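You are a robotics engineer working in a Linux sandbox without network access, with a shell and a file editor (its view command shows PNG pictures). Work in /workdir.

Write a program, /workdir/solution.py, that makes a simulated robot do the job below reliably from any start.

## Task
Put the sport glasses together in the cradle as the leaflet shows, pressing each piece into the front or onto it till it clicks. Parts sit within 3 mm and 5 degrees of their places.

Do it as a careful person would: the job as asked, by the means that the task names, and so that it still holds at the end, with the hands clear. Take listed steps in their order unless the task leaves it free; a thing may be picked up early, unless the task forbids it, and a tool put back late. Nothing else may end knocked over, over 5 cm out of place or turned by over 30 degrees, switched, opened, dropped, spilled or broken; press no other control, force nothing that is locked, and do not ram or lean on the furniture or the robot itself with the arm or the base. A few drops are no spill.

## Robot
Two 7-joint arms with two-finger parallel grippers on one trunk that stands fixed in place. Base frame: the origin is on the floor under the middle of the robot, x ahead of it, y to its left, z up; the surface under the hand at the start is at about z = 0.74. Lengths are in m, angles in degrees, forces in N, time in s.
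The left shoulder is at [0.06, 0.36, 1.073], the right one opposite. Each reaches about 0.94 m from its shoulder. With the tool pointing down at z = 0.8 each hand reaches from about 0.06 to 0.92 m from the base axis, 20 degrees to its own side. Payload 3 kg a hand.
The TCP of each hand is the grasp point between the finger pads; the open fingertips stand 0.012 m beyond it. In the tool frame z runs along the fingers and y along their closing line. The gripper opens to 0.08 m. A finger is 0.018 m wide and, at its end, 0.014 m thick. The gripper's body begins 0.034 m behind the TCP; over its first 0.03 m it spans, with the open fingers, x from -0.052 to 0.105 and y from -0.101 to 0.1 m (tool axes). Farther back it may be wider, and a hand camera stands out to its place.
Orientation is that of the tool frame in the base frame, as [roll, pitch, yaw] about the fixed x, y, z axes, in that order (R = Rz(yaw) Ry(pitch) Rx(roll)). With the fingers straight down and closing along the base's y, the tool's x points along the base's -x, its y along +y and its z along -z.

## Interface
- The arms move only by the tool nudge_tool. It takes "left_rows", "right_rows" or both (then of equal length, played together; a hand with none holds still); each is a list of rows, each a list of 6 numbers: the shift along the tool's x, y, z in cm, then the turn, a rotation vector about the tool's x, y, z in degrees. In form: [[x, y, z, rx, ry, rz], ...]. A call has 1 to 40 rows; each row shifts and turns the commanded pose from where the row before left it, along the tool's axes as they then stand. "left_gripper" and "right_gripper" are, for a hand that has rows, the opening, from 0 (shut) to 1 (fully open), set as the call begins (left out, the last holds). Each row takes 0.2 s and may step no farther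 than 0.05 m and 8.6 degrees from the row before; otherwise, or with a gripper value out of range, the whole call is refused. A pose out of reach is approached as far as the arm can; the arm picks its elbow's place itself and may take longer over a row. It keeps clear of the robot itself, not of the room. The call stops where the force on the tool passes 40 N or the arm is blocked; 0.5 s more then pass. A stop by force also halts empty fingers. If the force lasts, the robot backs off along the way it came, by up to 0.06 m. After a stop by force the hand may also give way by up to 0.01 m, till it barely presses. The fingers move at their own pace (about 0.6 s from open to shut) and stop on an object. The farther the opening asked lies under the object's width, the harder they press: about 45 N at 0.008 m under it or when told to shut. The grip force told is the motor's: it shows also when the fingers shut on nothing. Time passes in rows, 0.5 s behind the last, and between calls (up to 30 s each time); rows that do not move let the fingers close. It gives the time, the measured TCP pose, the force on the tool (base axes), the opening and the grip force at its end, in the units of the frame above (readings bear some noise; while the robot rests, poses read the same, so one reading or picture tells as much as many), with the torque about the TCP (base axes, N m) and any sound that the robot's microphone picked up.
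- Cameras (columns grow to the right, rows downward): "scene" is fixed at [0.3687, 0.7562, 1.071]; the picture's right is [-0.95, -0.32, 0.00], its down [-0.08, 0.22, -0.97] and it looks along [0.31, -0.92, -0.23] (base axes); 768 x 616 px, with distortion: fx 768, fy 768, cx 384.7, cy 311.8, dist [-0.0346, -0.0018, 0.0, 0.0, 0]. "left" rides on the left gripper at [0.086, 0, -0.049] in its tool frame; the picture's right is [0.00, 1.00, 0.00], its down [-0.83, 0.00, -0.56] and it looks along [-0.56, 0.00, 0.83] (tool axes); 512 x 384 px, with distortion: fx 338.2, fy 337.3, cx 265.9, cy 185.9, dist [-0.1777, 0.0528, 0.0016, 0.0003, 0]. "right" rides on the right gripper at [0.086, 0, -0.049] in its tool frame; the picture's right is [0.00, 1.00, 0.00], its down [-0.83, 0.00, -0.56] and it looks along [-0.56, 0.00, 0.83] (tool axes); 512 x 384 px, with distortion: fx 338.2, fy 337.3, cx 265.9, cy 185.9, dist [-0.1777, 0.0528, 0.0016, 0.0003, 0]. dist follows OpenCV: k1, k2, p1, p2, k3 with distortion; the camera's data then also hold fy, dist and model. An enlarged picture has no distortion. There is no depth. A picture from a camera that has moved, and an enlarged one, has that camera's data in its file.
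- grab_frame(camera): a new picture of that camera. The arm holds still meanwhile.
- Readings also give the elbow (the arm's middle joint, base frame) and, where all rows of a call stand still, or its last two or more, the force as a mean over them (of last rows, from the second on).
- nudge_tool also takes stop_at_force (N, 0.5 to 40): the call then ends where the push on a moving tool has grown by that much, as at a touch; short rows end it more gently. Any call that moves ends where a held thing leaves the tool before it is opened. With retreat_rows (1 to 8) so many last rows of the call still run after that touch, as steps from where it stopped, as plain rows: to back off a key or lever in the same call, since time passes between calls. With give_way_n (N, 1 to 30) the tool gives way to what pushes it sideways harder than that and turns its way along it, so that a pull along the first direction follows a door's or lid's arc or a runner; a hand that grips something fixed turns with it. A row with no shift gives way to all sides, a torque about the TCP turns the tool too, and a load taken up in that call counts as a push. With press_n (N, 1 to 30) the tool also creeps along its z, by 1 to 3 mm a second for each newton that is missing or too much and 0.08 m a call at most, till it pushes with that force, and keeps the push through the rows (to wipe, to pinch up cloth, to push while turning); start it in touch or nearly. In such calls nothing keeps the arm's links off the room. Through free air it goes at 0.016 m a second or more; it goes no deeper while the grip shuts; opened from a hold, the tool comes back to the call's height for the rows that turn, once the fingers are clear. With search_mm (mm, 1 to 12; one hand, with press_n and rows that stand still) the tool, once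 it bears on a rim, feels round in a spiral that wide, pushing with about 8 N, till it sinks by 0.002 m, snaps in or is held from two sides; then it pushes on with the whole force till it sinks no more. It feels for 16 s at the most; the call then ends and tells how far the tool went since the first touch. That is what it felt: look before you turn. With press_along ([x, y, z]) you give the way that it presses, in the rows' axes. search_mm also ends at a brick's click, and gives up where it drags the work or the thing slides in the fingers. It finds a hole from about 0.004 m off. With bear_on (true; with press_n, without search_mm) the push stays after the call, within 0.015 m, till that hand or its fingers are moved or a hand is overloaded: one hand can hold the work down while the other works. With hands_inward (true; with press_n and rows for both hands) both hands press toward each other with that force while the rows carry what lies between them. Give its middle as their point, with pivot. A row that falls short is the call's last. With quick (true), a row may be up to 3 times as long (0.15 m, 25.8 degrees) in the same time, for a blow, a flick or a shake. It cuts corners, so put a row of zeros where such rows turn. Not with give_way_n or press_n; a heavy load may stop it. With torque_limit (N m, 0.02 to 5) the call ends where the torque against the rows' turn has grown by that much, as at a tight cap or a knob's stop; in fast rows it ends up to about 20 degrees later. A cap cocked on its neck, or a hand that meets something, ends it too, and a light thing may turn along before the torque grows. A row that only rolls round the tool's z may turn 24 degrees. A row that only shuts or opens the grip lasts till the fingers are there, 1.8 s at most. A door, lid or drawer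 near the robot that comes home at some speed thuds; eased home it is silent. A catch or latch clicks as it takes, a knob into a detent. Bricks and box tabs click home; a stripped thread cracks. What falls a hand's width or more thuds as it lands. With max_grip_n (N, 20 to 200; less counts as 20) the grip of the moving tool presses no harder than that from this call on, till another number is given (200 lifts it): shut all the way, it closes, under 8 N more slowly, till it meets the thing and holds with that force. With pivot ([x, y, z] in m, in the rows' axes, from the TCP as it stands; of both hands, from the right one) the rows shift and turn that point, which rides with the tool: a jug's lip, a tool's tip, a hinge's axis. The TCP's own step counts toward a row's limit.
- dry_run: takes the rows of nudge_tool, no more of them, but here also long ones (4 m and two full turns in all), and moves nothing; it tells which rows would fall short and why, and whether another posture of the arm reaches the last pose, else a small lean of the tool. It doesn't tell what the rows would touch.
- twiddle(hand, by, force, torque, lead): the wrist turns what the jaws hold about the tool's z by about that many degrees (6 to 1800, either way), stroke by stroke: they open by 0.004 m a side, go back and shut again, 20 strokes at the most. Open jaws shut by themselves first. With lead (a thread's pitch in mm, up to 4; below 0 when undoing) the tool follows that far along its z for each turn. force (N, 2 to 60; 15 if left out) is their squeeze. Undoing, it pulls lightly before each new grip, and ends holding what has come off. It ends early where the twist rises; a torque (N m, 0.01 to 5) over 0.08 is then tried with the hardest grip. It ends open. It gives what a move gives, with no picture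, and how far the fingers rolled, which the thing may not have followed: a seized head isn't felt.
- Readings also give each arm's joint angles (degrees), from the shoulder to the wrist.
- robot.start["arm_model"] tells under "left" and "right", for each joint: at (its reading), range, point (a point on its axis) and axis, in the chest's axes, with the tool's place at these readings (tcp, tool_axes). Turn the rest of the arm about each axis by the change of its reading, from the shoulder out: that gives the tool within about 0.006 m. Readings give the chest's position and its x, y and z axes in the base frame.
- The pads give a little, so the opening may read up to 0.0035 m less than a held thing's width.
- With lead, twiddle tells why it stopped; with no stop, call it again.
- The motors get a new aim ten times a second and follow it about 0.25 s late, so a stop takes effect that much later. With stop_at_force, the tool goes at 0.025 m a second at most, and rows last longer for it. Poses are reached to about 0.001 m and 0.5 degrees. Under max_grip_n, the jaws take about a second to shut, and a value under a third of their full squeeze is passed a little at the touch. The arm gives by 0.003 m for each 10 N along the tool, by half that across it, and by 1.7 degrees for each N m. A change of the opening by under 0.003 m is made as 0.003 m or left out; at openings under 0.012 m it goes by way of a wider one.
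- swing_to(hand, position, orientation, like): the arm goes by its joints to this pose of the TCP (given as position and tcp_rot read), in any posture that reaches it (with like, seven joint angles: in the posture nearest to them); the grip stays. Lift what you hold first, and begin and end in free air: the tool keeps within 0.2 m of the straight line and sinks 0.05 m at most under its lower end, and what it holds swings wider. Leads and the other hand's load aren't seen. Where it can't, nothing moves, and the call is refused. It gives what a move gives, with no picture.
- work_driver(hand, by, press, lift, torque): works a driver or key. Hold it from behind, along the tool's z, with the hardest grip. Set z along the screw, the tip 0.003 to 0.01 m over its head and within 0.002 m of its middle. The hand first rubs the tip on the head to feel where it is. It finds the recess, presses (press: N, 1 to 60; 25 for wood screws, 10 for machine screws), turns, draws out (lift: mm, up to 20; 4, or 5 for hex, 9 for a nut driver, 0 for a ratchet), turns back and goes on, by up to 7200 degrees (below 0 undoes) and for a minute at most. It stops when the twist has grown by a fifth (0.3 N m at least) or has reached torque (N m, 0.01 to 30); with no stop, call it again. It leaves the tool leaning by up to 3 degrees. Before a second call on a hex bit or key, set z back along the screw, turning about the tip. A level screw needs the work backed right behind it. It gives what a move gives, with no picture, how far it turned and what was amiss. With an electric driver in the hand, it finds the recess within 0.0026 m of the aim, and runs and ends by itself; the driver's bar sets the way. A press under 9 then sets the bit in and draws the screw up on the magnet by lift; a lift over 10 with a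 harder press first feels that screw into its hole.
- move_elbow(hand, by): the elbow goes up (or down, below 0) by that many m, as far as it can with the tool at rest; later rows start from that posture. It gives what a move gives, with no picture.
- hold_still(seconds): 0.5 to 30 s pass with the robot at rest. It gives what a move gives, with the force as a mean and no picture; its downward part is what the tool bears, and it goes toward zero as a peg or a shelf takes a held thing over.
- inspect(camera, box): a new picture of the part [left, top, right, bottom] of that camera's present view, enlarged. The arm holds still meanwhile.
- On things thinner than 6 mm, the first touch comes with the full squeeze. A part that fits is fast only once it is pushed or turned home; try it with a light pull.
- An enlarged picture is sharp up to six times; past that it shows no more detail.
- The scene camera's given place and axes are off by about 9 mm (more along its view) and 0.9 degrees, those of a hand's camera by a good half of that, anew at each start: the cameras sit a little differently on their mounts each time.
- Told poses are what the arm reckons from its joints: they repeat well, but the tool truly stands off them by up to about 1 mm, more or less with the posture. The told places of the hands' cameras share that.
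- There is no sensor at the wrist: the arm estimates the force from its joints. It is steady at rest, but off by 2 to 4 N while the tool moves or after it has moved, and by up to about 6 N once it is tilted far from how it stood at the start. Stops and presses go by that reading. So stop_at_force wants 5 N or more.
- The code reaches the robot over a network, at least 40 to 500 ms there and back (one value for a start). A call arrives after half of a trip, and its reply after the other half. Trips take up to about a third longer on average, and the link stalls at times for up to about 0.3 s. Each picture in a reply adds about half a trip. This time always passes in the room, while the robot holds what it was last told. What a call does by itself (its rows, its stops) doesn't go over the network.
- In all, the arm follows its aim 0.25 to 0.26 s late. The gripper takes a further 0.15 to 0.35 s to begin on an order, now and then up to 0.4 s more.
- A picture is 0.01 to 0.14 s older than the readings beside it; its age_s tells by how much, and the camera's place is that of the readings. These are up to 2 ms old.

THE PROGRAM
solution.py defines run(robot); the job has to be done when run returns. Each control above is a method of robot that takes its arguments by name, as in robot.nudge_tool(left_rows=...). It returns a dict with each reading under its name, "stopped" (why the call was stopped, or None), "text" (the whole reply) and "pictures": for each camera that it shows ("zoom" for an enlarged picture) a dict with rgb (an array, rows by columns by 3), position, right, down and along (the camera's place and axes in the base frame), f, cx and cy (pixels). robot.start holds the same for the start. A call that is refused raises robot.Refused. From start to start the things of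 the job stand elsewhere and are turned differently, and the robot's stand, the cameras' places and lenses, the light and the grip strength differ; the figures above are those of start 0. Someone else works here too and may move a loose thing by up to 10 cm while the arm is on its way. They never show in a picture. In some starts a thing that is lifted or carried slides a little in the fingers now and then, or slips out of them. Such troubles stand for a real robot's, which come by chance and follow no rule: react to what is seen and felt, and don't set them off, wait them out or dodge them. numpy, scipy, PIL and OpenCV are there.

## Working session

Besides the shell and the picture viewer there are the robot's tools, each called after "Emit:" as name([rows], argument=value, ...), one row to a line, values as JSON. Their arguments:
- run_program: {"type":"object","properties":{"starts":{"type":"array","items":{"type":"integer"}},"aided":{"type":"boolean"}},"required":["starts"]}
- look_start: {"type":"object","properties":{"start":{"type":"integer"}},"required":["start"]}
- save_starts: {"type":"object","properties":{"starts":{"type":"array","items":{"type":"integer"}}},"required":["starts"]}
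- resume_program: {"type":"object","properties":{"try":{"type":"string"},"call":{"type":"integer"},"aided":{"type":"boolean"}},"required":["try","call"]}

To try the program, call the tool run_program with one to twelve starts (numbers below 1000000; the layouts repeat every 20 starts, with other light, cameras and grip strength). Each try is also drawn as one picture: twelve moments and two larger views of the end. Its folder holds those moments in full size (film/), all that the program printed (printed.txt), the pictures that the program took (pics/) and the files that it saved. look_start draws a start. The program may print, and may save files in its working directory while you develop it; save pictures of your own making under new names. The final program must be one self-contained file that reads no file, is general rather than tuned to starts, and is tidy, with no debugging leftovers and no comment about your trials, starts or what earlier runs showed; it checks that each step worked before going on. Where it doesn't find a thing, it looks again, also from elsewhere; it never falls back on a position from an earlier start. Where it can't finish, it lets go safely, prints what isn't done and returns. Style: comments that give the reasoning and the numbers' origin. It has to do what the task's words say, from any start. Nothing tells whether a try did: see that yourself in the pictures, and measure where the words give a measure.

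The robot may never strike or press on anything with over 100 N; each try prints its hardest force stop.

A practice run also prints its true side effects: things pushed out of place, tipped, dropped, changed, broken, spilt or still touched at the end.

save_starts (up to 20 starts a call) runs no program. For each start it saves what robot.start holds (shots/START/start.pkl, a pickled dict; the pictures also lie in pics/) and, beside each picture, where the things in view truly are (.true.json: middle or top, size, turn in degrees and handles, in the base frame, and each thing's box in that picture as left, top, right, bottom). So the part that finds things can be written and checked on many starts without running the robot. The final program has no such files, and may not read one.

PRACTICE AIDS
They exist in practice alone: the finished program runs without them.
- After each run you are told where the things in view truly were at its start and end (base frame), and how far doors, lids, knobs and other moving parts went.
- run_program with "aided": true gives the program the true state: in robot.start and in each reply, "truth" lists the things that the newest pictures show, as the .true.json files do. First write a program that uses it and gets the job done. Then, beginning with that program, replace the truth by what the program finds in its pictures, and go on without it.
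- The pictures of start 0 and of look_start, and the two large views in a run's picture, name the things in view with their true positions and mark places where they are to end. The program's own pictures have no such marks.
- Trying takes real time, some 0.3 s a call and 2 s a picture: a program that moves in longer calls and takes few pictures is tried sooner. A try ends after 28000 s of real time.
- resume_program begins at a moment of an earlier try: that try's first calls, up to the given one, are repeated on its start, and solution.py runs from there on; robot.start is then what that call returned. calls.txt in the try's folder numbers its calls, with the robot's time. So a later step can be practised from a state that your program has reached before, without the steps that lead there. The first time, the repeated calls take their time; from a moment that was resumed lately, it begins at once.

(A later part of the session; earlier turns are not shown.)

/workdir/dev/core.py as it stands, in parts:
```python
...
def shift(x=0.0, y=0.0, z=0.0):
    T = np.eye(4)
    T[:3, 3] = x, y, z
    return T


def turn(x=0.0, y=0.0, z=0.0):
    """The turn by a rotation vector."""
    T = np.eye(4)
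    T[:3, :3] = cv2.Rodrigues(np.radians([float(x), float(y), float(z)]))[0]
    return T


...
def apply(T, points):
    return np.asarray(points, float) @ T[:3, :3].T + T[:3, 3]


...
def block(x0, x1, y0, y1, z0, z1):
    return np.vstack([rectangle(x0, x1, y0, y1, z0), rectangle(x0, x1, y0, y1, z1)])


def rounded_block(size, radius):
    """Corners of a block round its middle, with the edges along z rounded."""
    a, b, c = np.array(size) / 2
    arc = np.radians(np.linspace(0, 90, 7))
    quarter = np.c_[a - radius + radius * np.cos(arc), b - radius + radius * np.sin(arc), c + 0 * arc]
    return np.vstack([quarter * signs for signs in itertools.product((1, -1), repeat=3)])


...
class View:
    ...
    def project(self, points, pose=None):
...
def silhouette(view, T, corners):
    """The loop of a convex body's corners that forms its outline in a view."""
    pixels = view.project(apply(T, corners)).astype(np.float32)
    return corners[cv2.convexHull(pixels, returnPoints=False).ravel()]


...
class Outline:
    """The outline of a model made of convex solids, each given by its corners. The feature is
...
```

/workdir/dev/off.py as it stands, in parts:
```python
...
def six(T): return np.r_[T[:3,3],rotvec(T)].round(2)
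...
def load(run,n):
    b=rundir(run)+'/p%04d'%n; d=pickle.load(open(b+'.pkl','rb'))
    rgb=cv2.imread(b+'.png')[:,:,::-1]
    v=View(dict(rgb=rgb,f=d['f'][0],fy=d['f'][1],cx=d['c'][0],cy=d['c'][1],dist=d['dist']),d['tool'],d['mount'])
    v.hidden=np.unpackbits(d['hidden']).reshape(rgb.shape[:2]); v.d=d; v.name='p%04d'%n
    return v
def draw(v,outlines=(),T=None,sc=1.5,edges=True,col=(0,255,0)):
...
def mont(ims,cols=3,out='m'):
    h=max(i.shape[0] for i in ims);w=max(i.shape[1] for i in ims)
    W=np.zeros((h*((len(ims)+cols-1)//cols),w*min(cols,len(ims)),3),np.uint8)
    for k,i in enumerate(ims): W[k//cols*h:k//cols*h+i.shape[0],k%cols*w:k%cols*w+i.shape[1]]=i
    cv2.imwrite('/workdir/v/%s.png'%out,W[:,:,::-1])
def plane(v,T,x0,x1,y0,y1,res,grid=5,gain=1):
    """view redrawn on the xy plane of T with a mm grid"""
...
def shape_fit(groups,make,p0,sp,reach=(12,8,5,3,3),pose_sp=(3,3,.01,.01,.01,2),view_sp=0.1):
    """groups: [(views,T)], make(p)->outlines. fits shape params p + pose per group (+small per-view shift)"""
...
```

View /workdir/v/m.png

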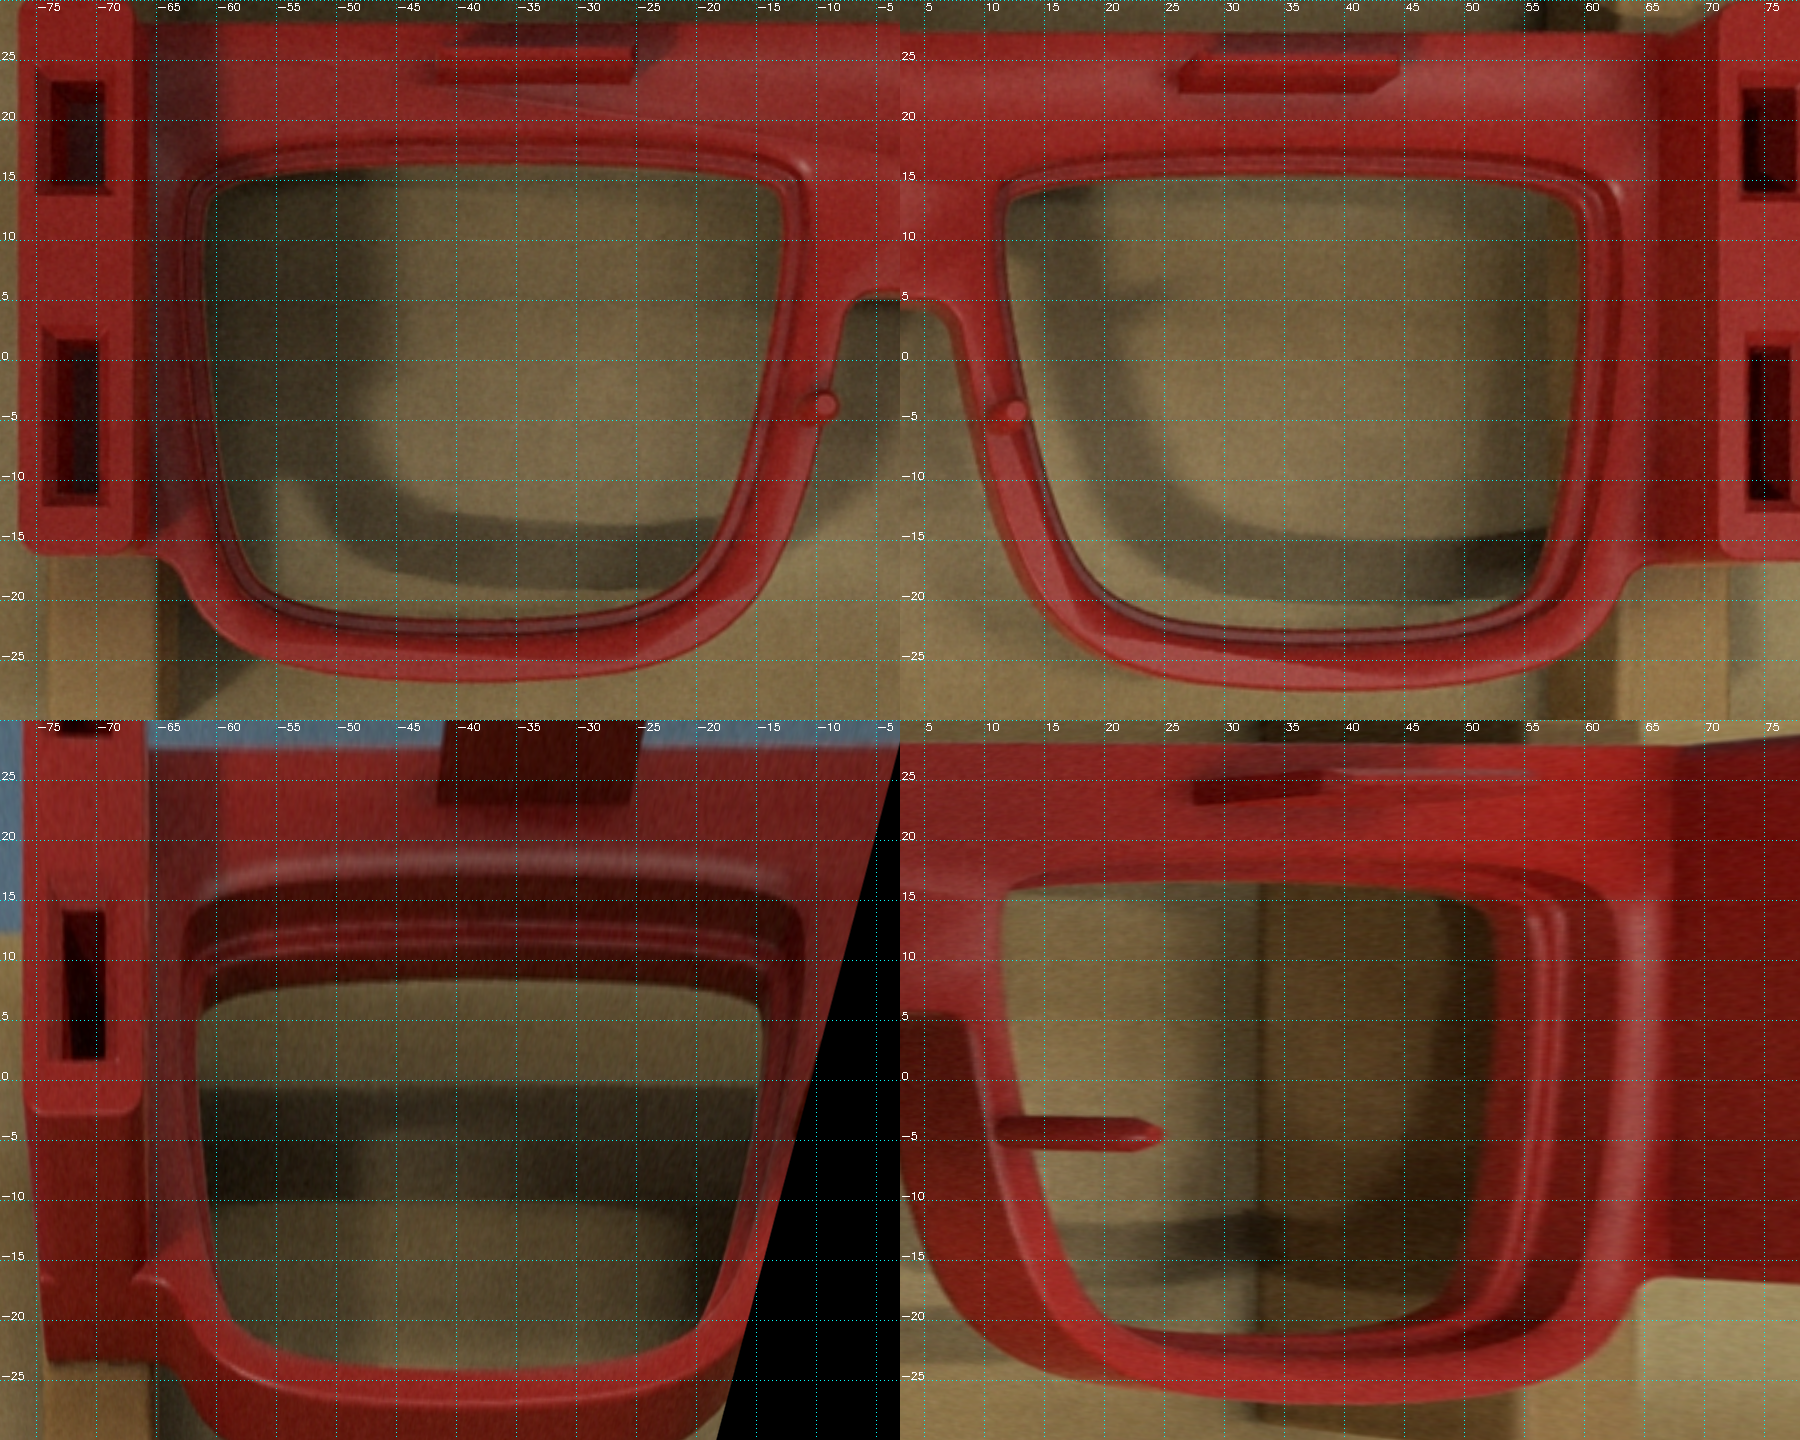

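```bash
cd /workdir/dev; cat > g4.py <<'E'
from off import *
LENS=np.array([(21.3,-16.2),(22.5,-13.8),(24,-8.6),(25.6,3.5),(26,9.4),(25.8,13.9),(25.2,17),(24.3,17.9),(21.8,19.1),(16,20.05),(6,20.5),(-4,20.55),(-13,20.25),(-18,19.9),(-23,19),(-25.2,17.8),(-25.95,15.2),(-25.7,10),(-24.8,4),(-23,-4.4),(-21.4,-9.5),(-19.6,-13.6),(-17.9,-15.9),(-15.6,-17.75),(-12.8,-19),(-8.8,-19.9),(-2.5,-20.5),(4.5,-20.55),(11,-20.2),(15.8,-19.3),(19.3,-18)])
def grown(L,g):
    d=np.roll(L,-1,0)-L; d/=np.linalg.norm(d,axis=1)[:,None]; d=d+np.roll(d,1,0); d/=np.linalg.norm(d,axis=1)[:,None]
    return L+g*np.c_[d[:,1],-d[:,0]]
def prism(xy,z0,z1): return np.vstack([np.c_[xy,np.full(len(xy),float(z))] for z in (z0,z1)])
def make(p):
    cu,cv,g,t,top,bu,bw,b0,b1,h=p
    S=[block(-70,70,19,top,0,t)]
    for m in (1,-1):
        S+=[prism((grown(LENS,g)+(cu,cv))*(m,1),0,t), rounded_block((bw,b1-b0,h),1.5)+(m*bu,(b0+b1)/2,h/2)]
    return [Outline(S,redness,0.05,only=lambda P:(P[:,1]>top-3)|(P[:,1]<2)|(np.abs(P[:,0])>71))]
def wire(v,T,solids,sc=2.5):
    im=cv2.resize(np.clip(v.rgb*1.3,0,255).astype(np.uint8),None,fx=sc,fy=sc,interpolation=cv2.INTER_CUBIC)
    for s in solids:
        q=(v.project(apply(T,silhouette(v,T,s)))+.5)*sc-.5
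        cv2.polylines(im,[np.round(np.clip(q,-1e4,1e4)*16).astype(np.int32)],True,(0,255,0),1,cv2.LINE_AA,4)
    return np.ascontiguousarray(im[::-1,::-1])
if __name__=='__main__':
    V=[load(8,n) for n in (17,19,21,23,24,25,28,29)]
    p,T,VT=shape_fit([(V,shift(-172.5,99.5,12),(1,1,1,.01,.01,1))],make,[37,-3,3.3,4.2,27.4,70.5,9,-17,27.4,13],1,view_sp=0.3)
    print(p,six(T[0])); 
    for v,t in VT: print(six(t))
    pickle.dump([t for v,t in VT],open('/tmp/fT.pkl','wb'))
    mont([draw(v,make(p),t,1.25) for v,t in VT])
E
python3 g4.py
```

```text
[ 37.18  -2.88   4.07   4.41  27.48  70.56   8.82 -16.8   27.38  12.53] [-172.2    99.88   11.88   -0.     -0.     -0.06]
[-172.21  100.05   12.13   -0.     -0.     -0.06]
[-172.27   99.86   11.9    -0.     -0.     -0.06]
[-172.31   99.41   11.78   -0.     -0.     -0.06]
[-172.26   99.99   11.77   -0.     -0.     -0.06]
[-172.35   99.74   11.7    -0.     -0.     -0.06]
[-171.96   99.67   12.13   -0.     -0.     -0.06]
[-172.23  100.35   11.69   -0.     -0.     -0.06]
[-171.98  100.04   11.89   -0.     -0.     -0.06]
```

View /workdir/v/m.png

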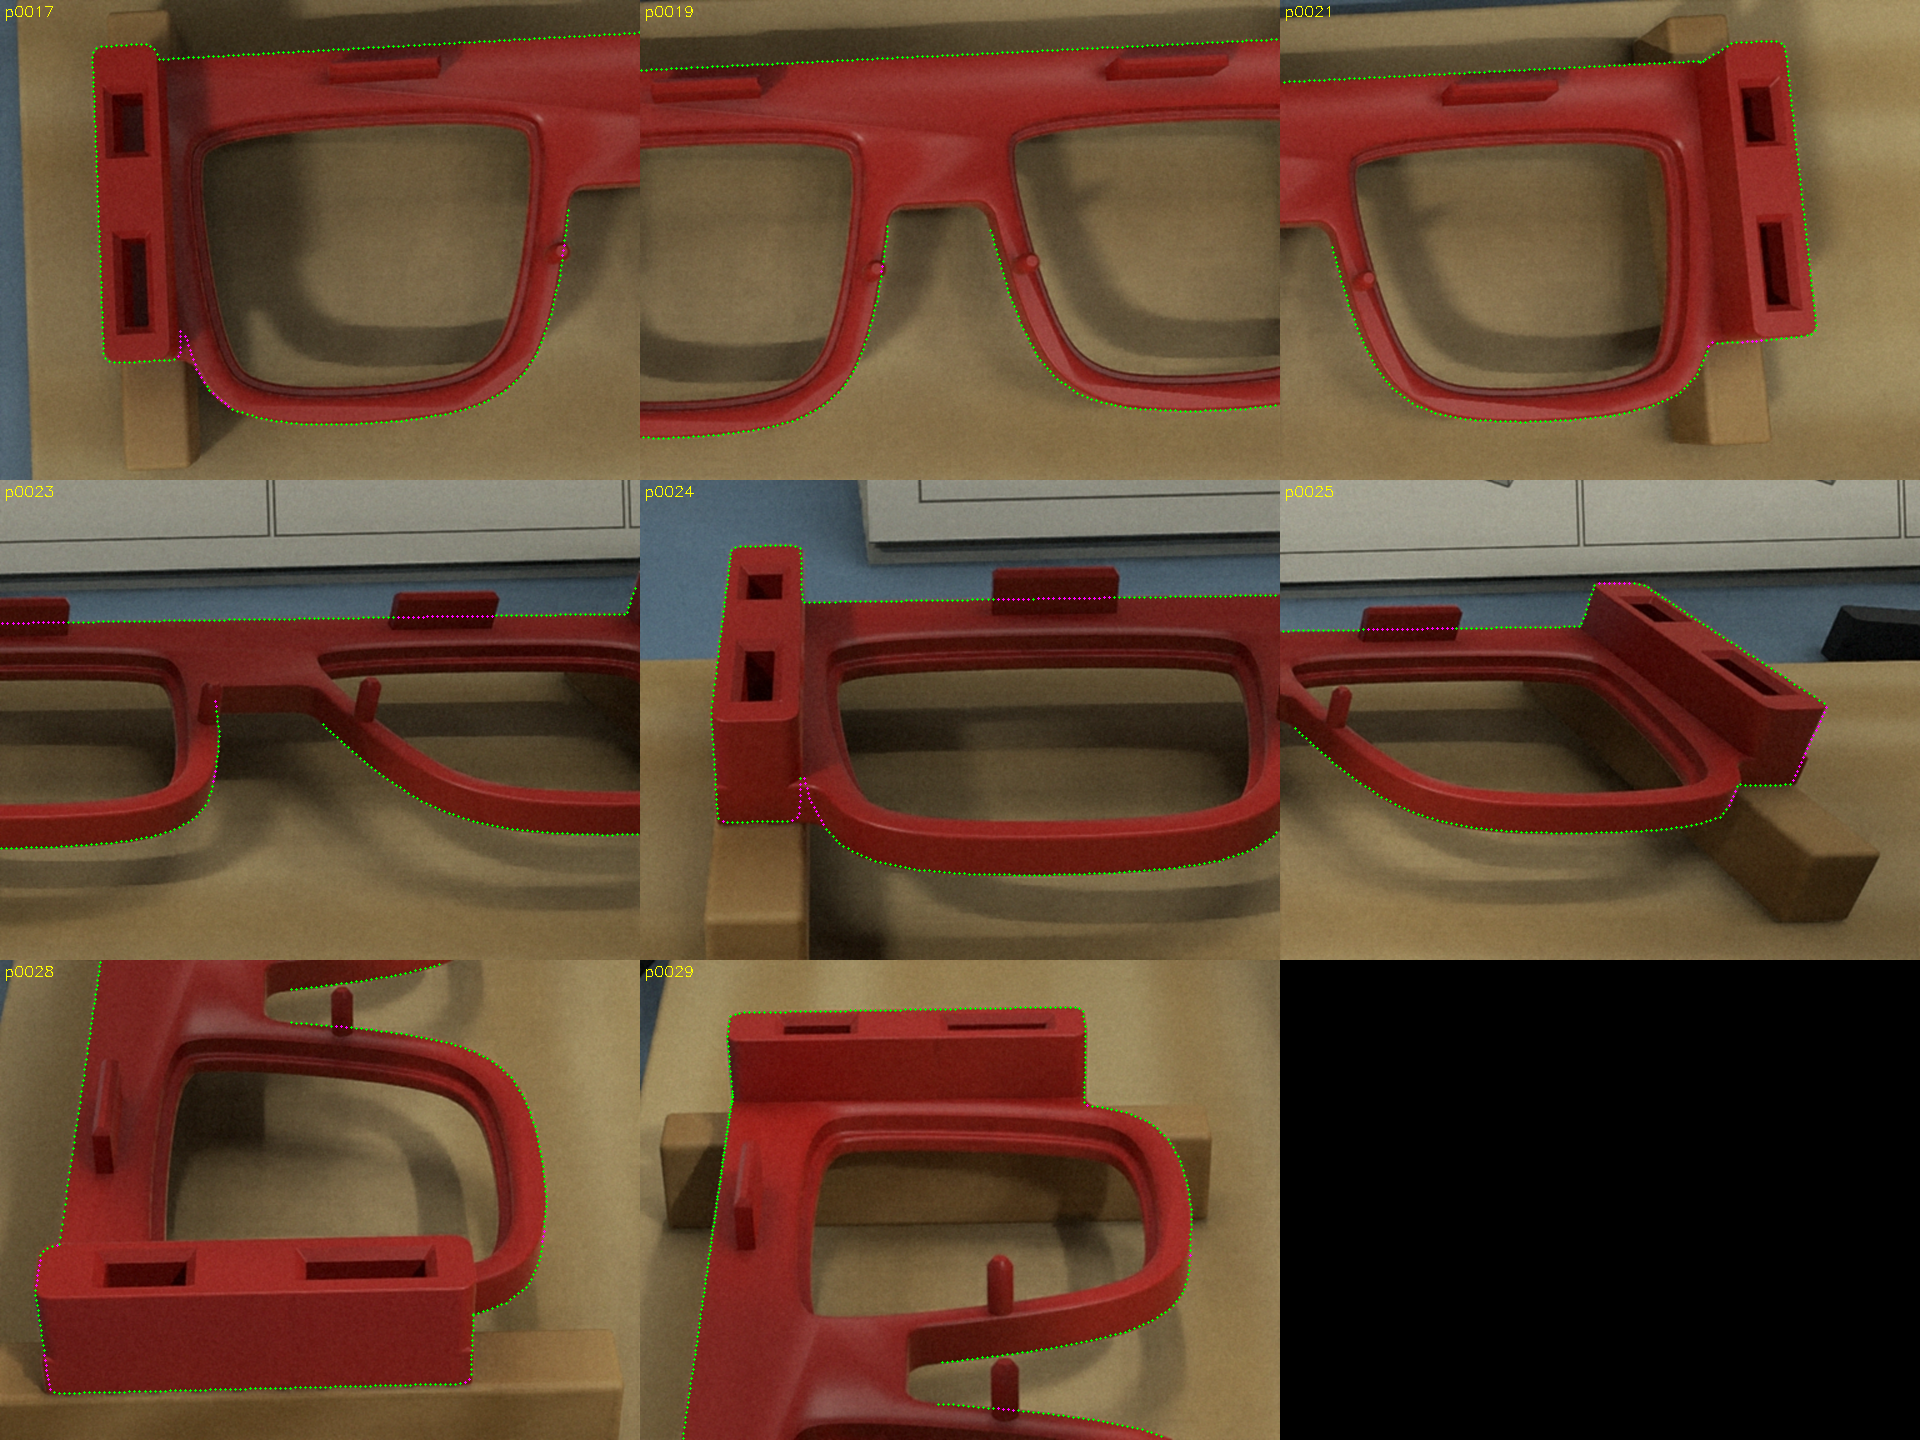

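```bash
cd /workdir/dev; cat > g5.py <<'E'
from g4 import *
N=(17,19,21,23,24,25,28,29); V=[load(8,n) for n in N]; TT=pickle.load(open('/tmp/fT.pkl','rb'))
def tri(pts):
    def res(P):
        R=[]
        for X,Y in pts:
            k=(Y//480)*3+X//640; px=(np.array([639-X%640,479-Y%480])+.5)/1.25-.5
            R+=list(V[k].project(apply(TT[k],P))-px)
        return R
    s=least_squares(res,np.zeros(3)); print(s.x,np.abs(s.fun).max().round(1))
tri([(561,251),(877,269),(210,684),(342,989),(1005,1360)])
tri([(1031,261),(1367,278),(371,679),(1343,689),(1000,1257)])
ims=[plane(V[0],TT[0]@shift(z=12.5),-78,-62,-20,30,16,2,1.4),plane(V[2],TT[2]@shift(z=12.5),62,78,-20,30,16,2,1.4),plane(V[6],TT[6]@shift(z=12.5),-78,-62,-20,30,16,2,1.4),plane(V[4],TT[4]@shift(z=12.5),-78,-62,-20,30,16,2,1.4)]
b=[plane(V[4],TT[4]@shift(0,22.5)@turn(x=90),-48,-20,0,14,24,2,1.6),plane(V[0],TT[0]@shift(z=10),-48,-20,19,29,24,2,1.4),plane(V[0],TT[0]@shift(z=4.4),-48,-20,19.67,29,24,2,1.4)]
cv2.imwrite('../v/m.png',np.hstack(ims+[np.vstack(b)[:800]])[:,:,::-1])
E
python3 g5.py
```

```text
[-11.14  -4.93  10.72] 1.9
[10.88 -4.96 10.72] 1.4
```

View /workdir/v/m.png

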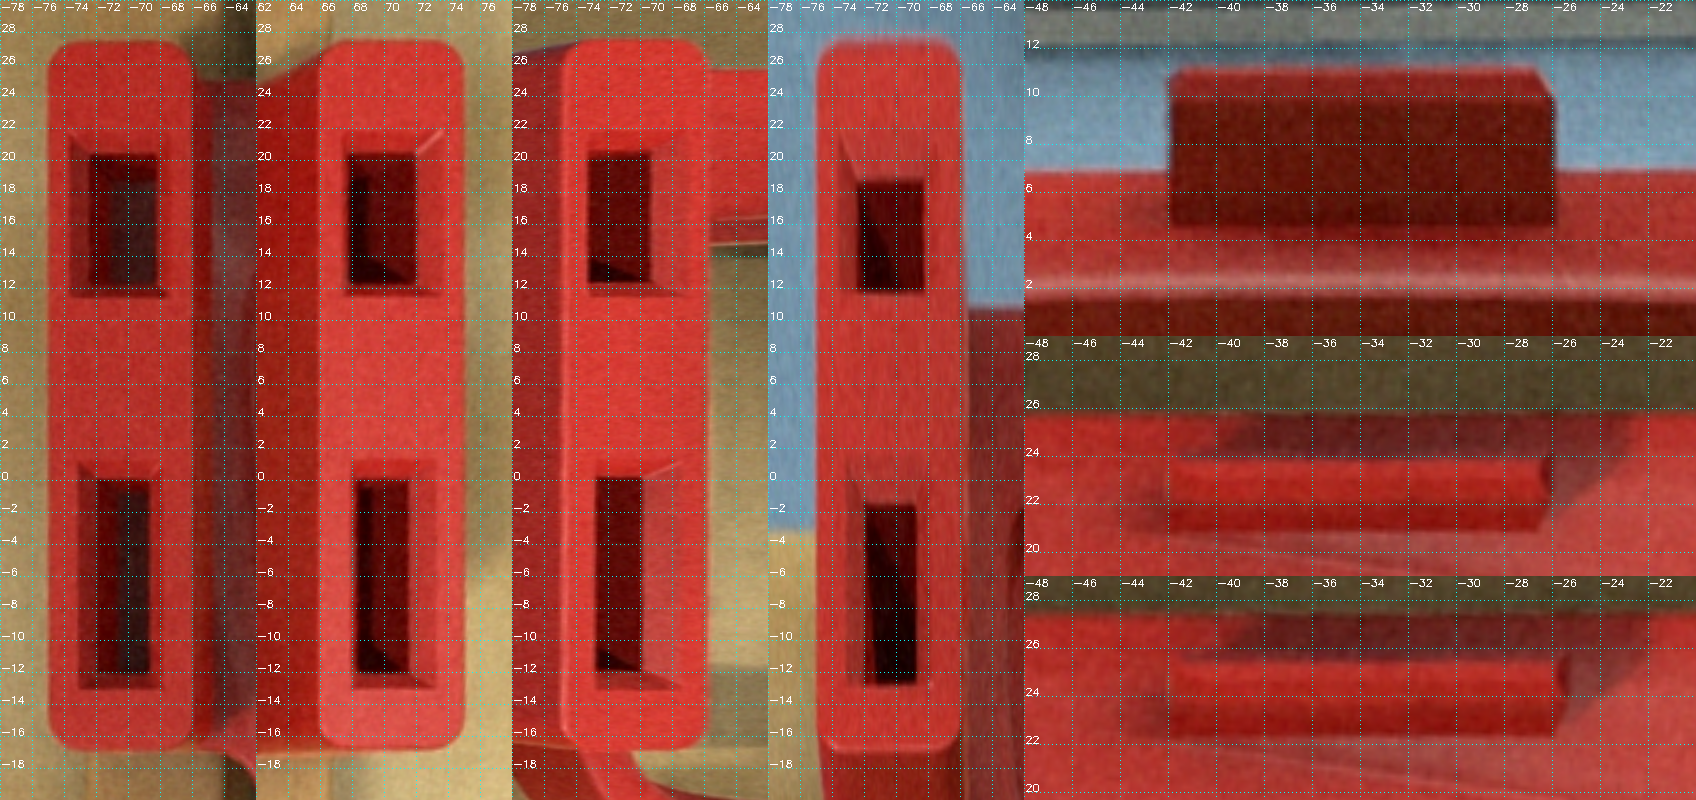

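```bash
cd /workdir/dev
python3 - <<'E'
from off import *
ims=[plane(load(8,9),shift(z=13),-90,90,-40,45,5,5),plane(load(8,13),shift(z=13),-90,90,-40,45,5,5),plane(load(8,9),shift(z=20),-90,90,-40,45,5,5),plane(load(8,57),shift(z=13),-90,90,-40,45,5,5)]
mont(ims,2)
mont([draw(load(8,n),sc=1.2) for n in (35,36,38,39,41,42,44,46,3)],3,'m2')
E
```

```text
(no output)
```

View /workdir/v/m.png

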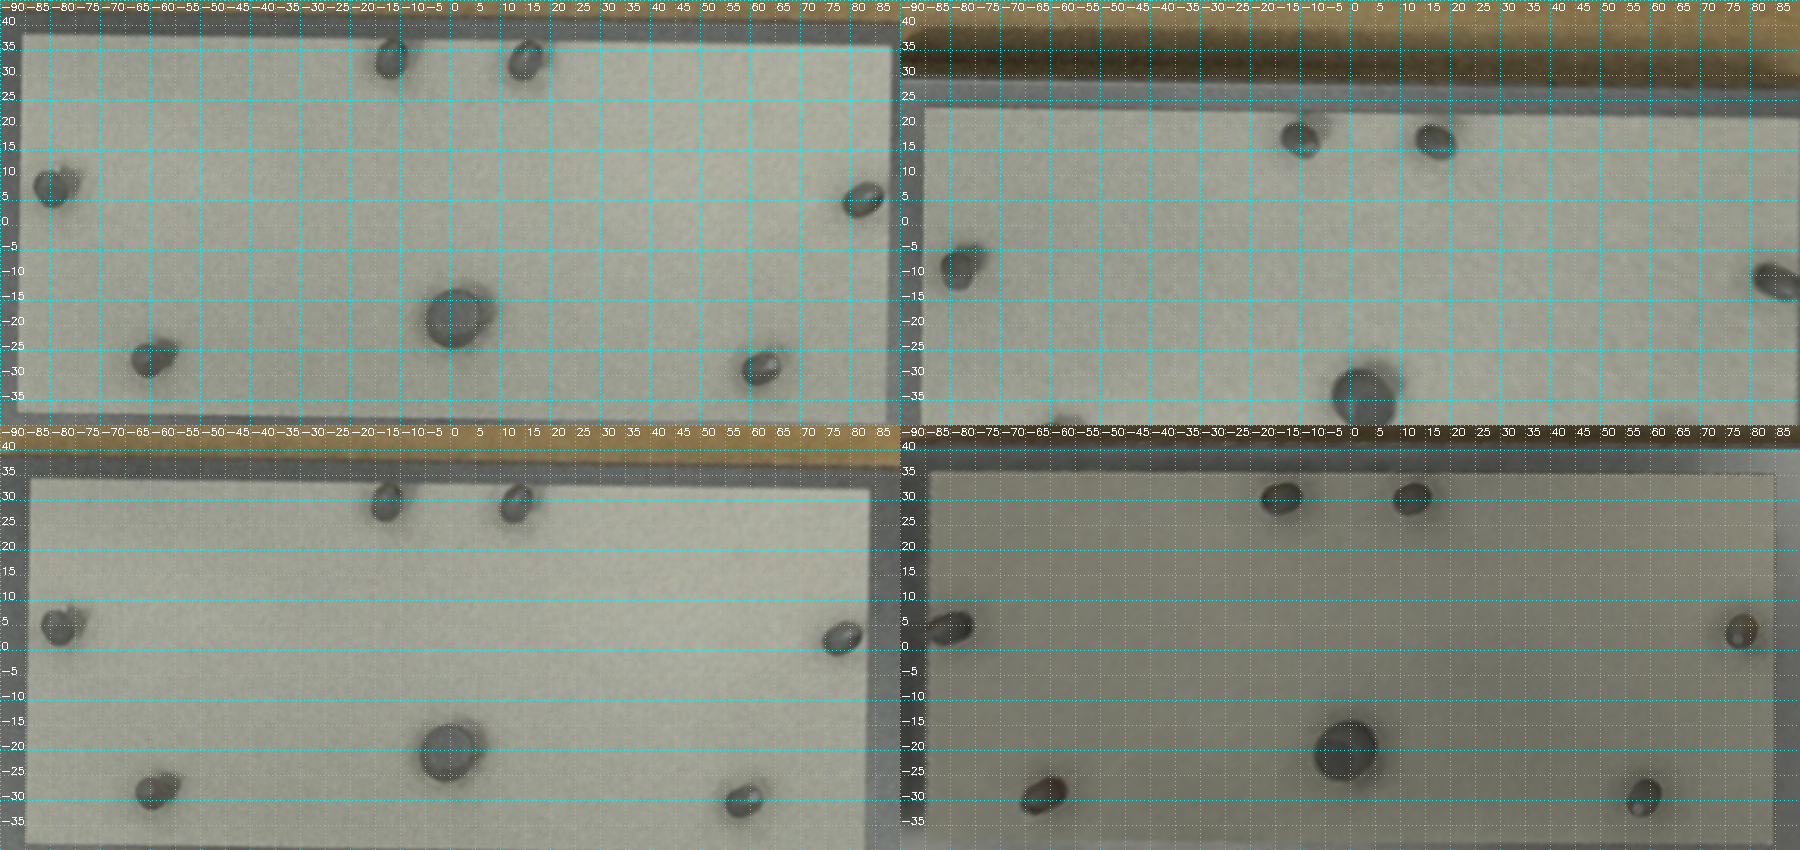

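View /workdir/v/m2.png

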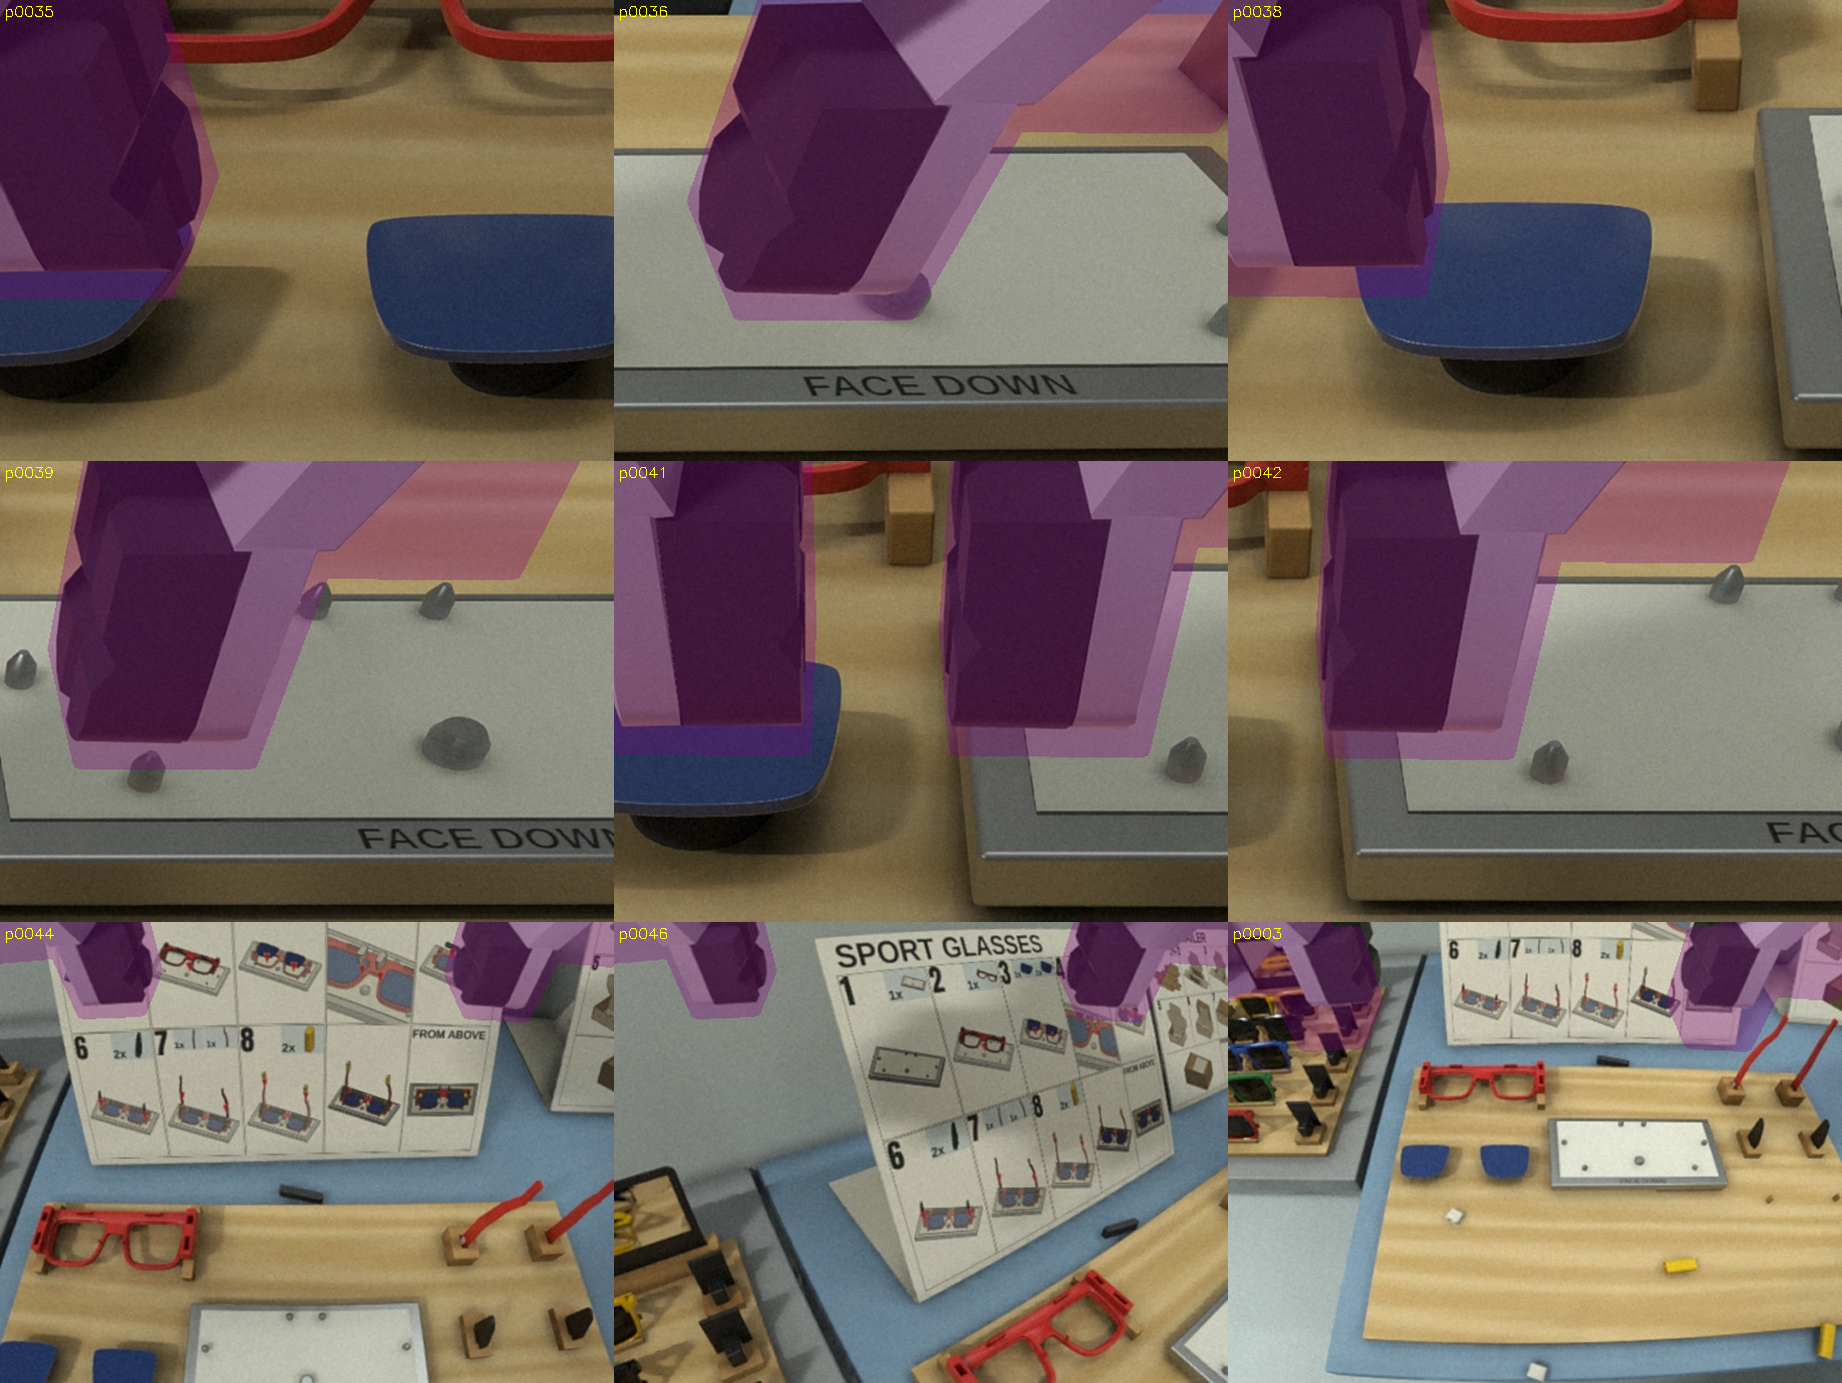

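```bash
cd /workdir/dev; cat > g6.py <<'E'
from off import *
N=(35,36,38,39,41,42,44,46,3); V=[load(8,n) for n in N]
def px(X,Y): return V[(Y//461)*3+X//614],(np.array([613-X%614,460-Y%461])+.5)/1.2-.5
def tri(pts,z=None):
    def res(P):
        R=[]
        for X,Y in pts:
            v,p=px(X,Y); R+=list(v.project(P)-p)
        return R+([P[2]-z] if z is not None else [])
    s=least_squares(res,np.array([0,100,0.])); print(s.x,np.abs(s.fun).max().round(1)); return s.x
a=tri([(92,1163),(919,1299)]); b=tri([(479,1157),(1173,1154)])
c=tri([(80,1047),(897,1155)]); d=tri([(246,1040),(1036,1108)]); tri([(491,1025),(1169,1046)])
n=np.cross(b-a,d-a); n/=np.linalg.norm(n); print(n)
v,p=px(816,938); s=least_squares(lambda P:np.r_[v.project(P)-p,n@(P-a)],c); print(s.x)
v=load(8,76)
mont([plane(v,shift(z=z),120,250,-95,125,4,10,1.2) for z in (0,10,19)]+[plane(load(8,38),shift(),-175,-110,-50,20,8,5,1.5)],4)
E
python3 g6.py
```

```text
[-225.66  193.44   -2.78] 0.5
[197.2  204.41  -9.24] 0.4
[-211.87  253.61  104.82] 0.5
[-52.51 259.67 101.83] 0.6
[166.07 248.26 135.31] 1.2
[ 0.03 -0.87  0.5 ]
[-230.09  341.87  255.33]
```

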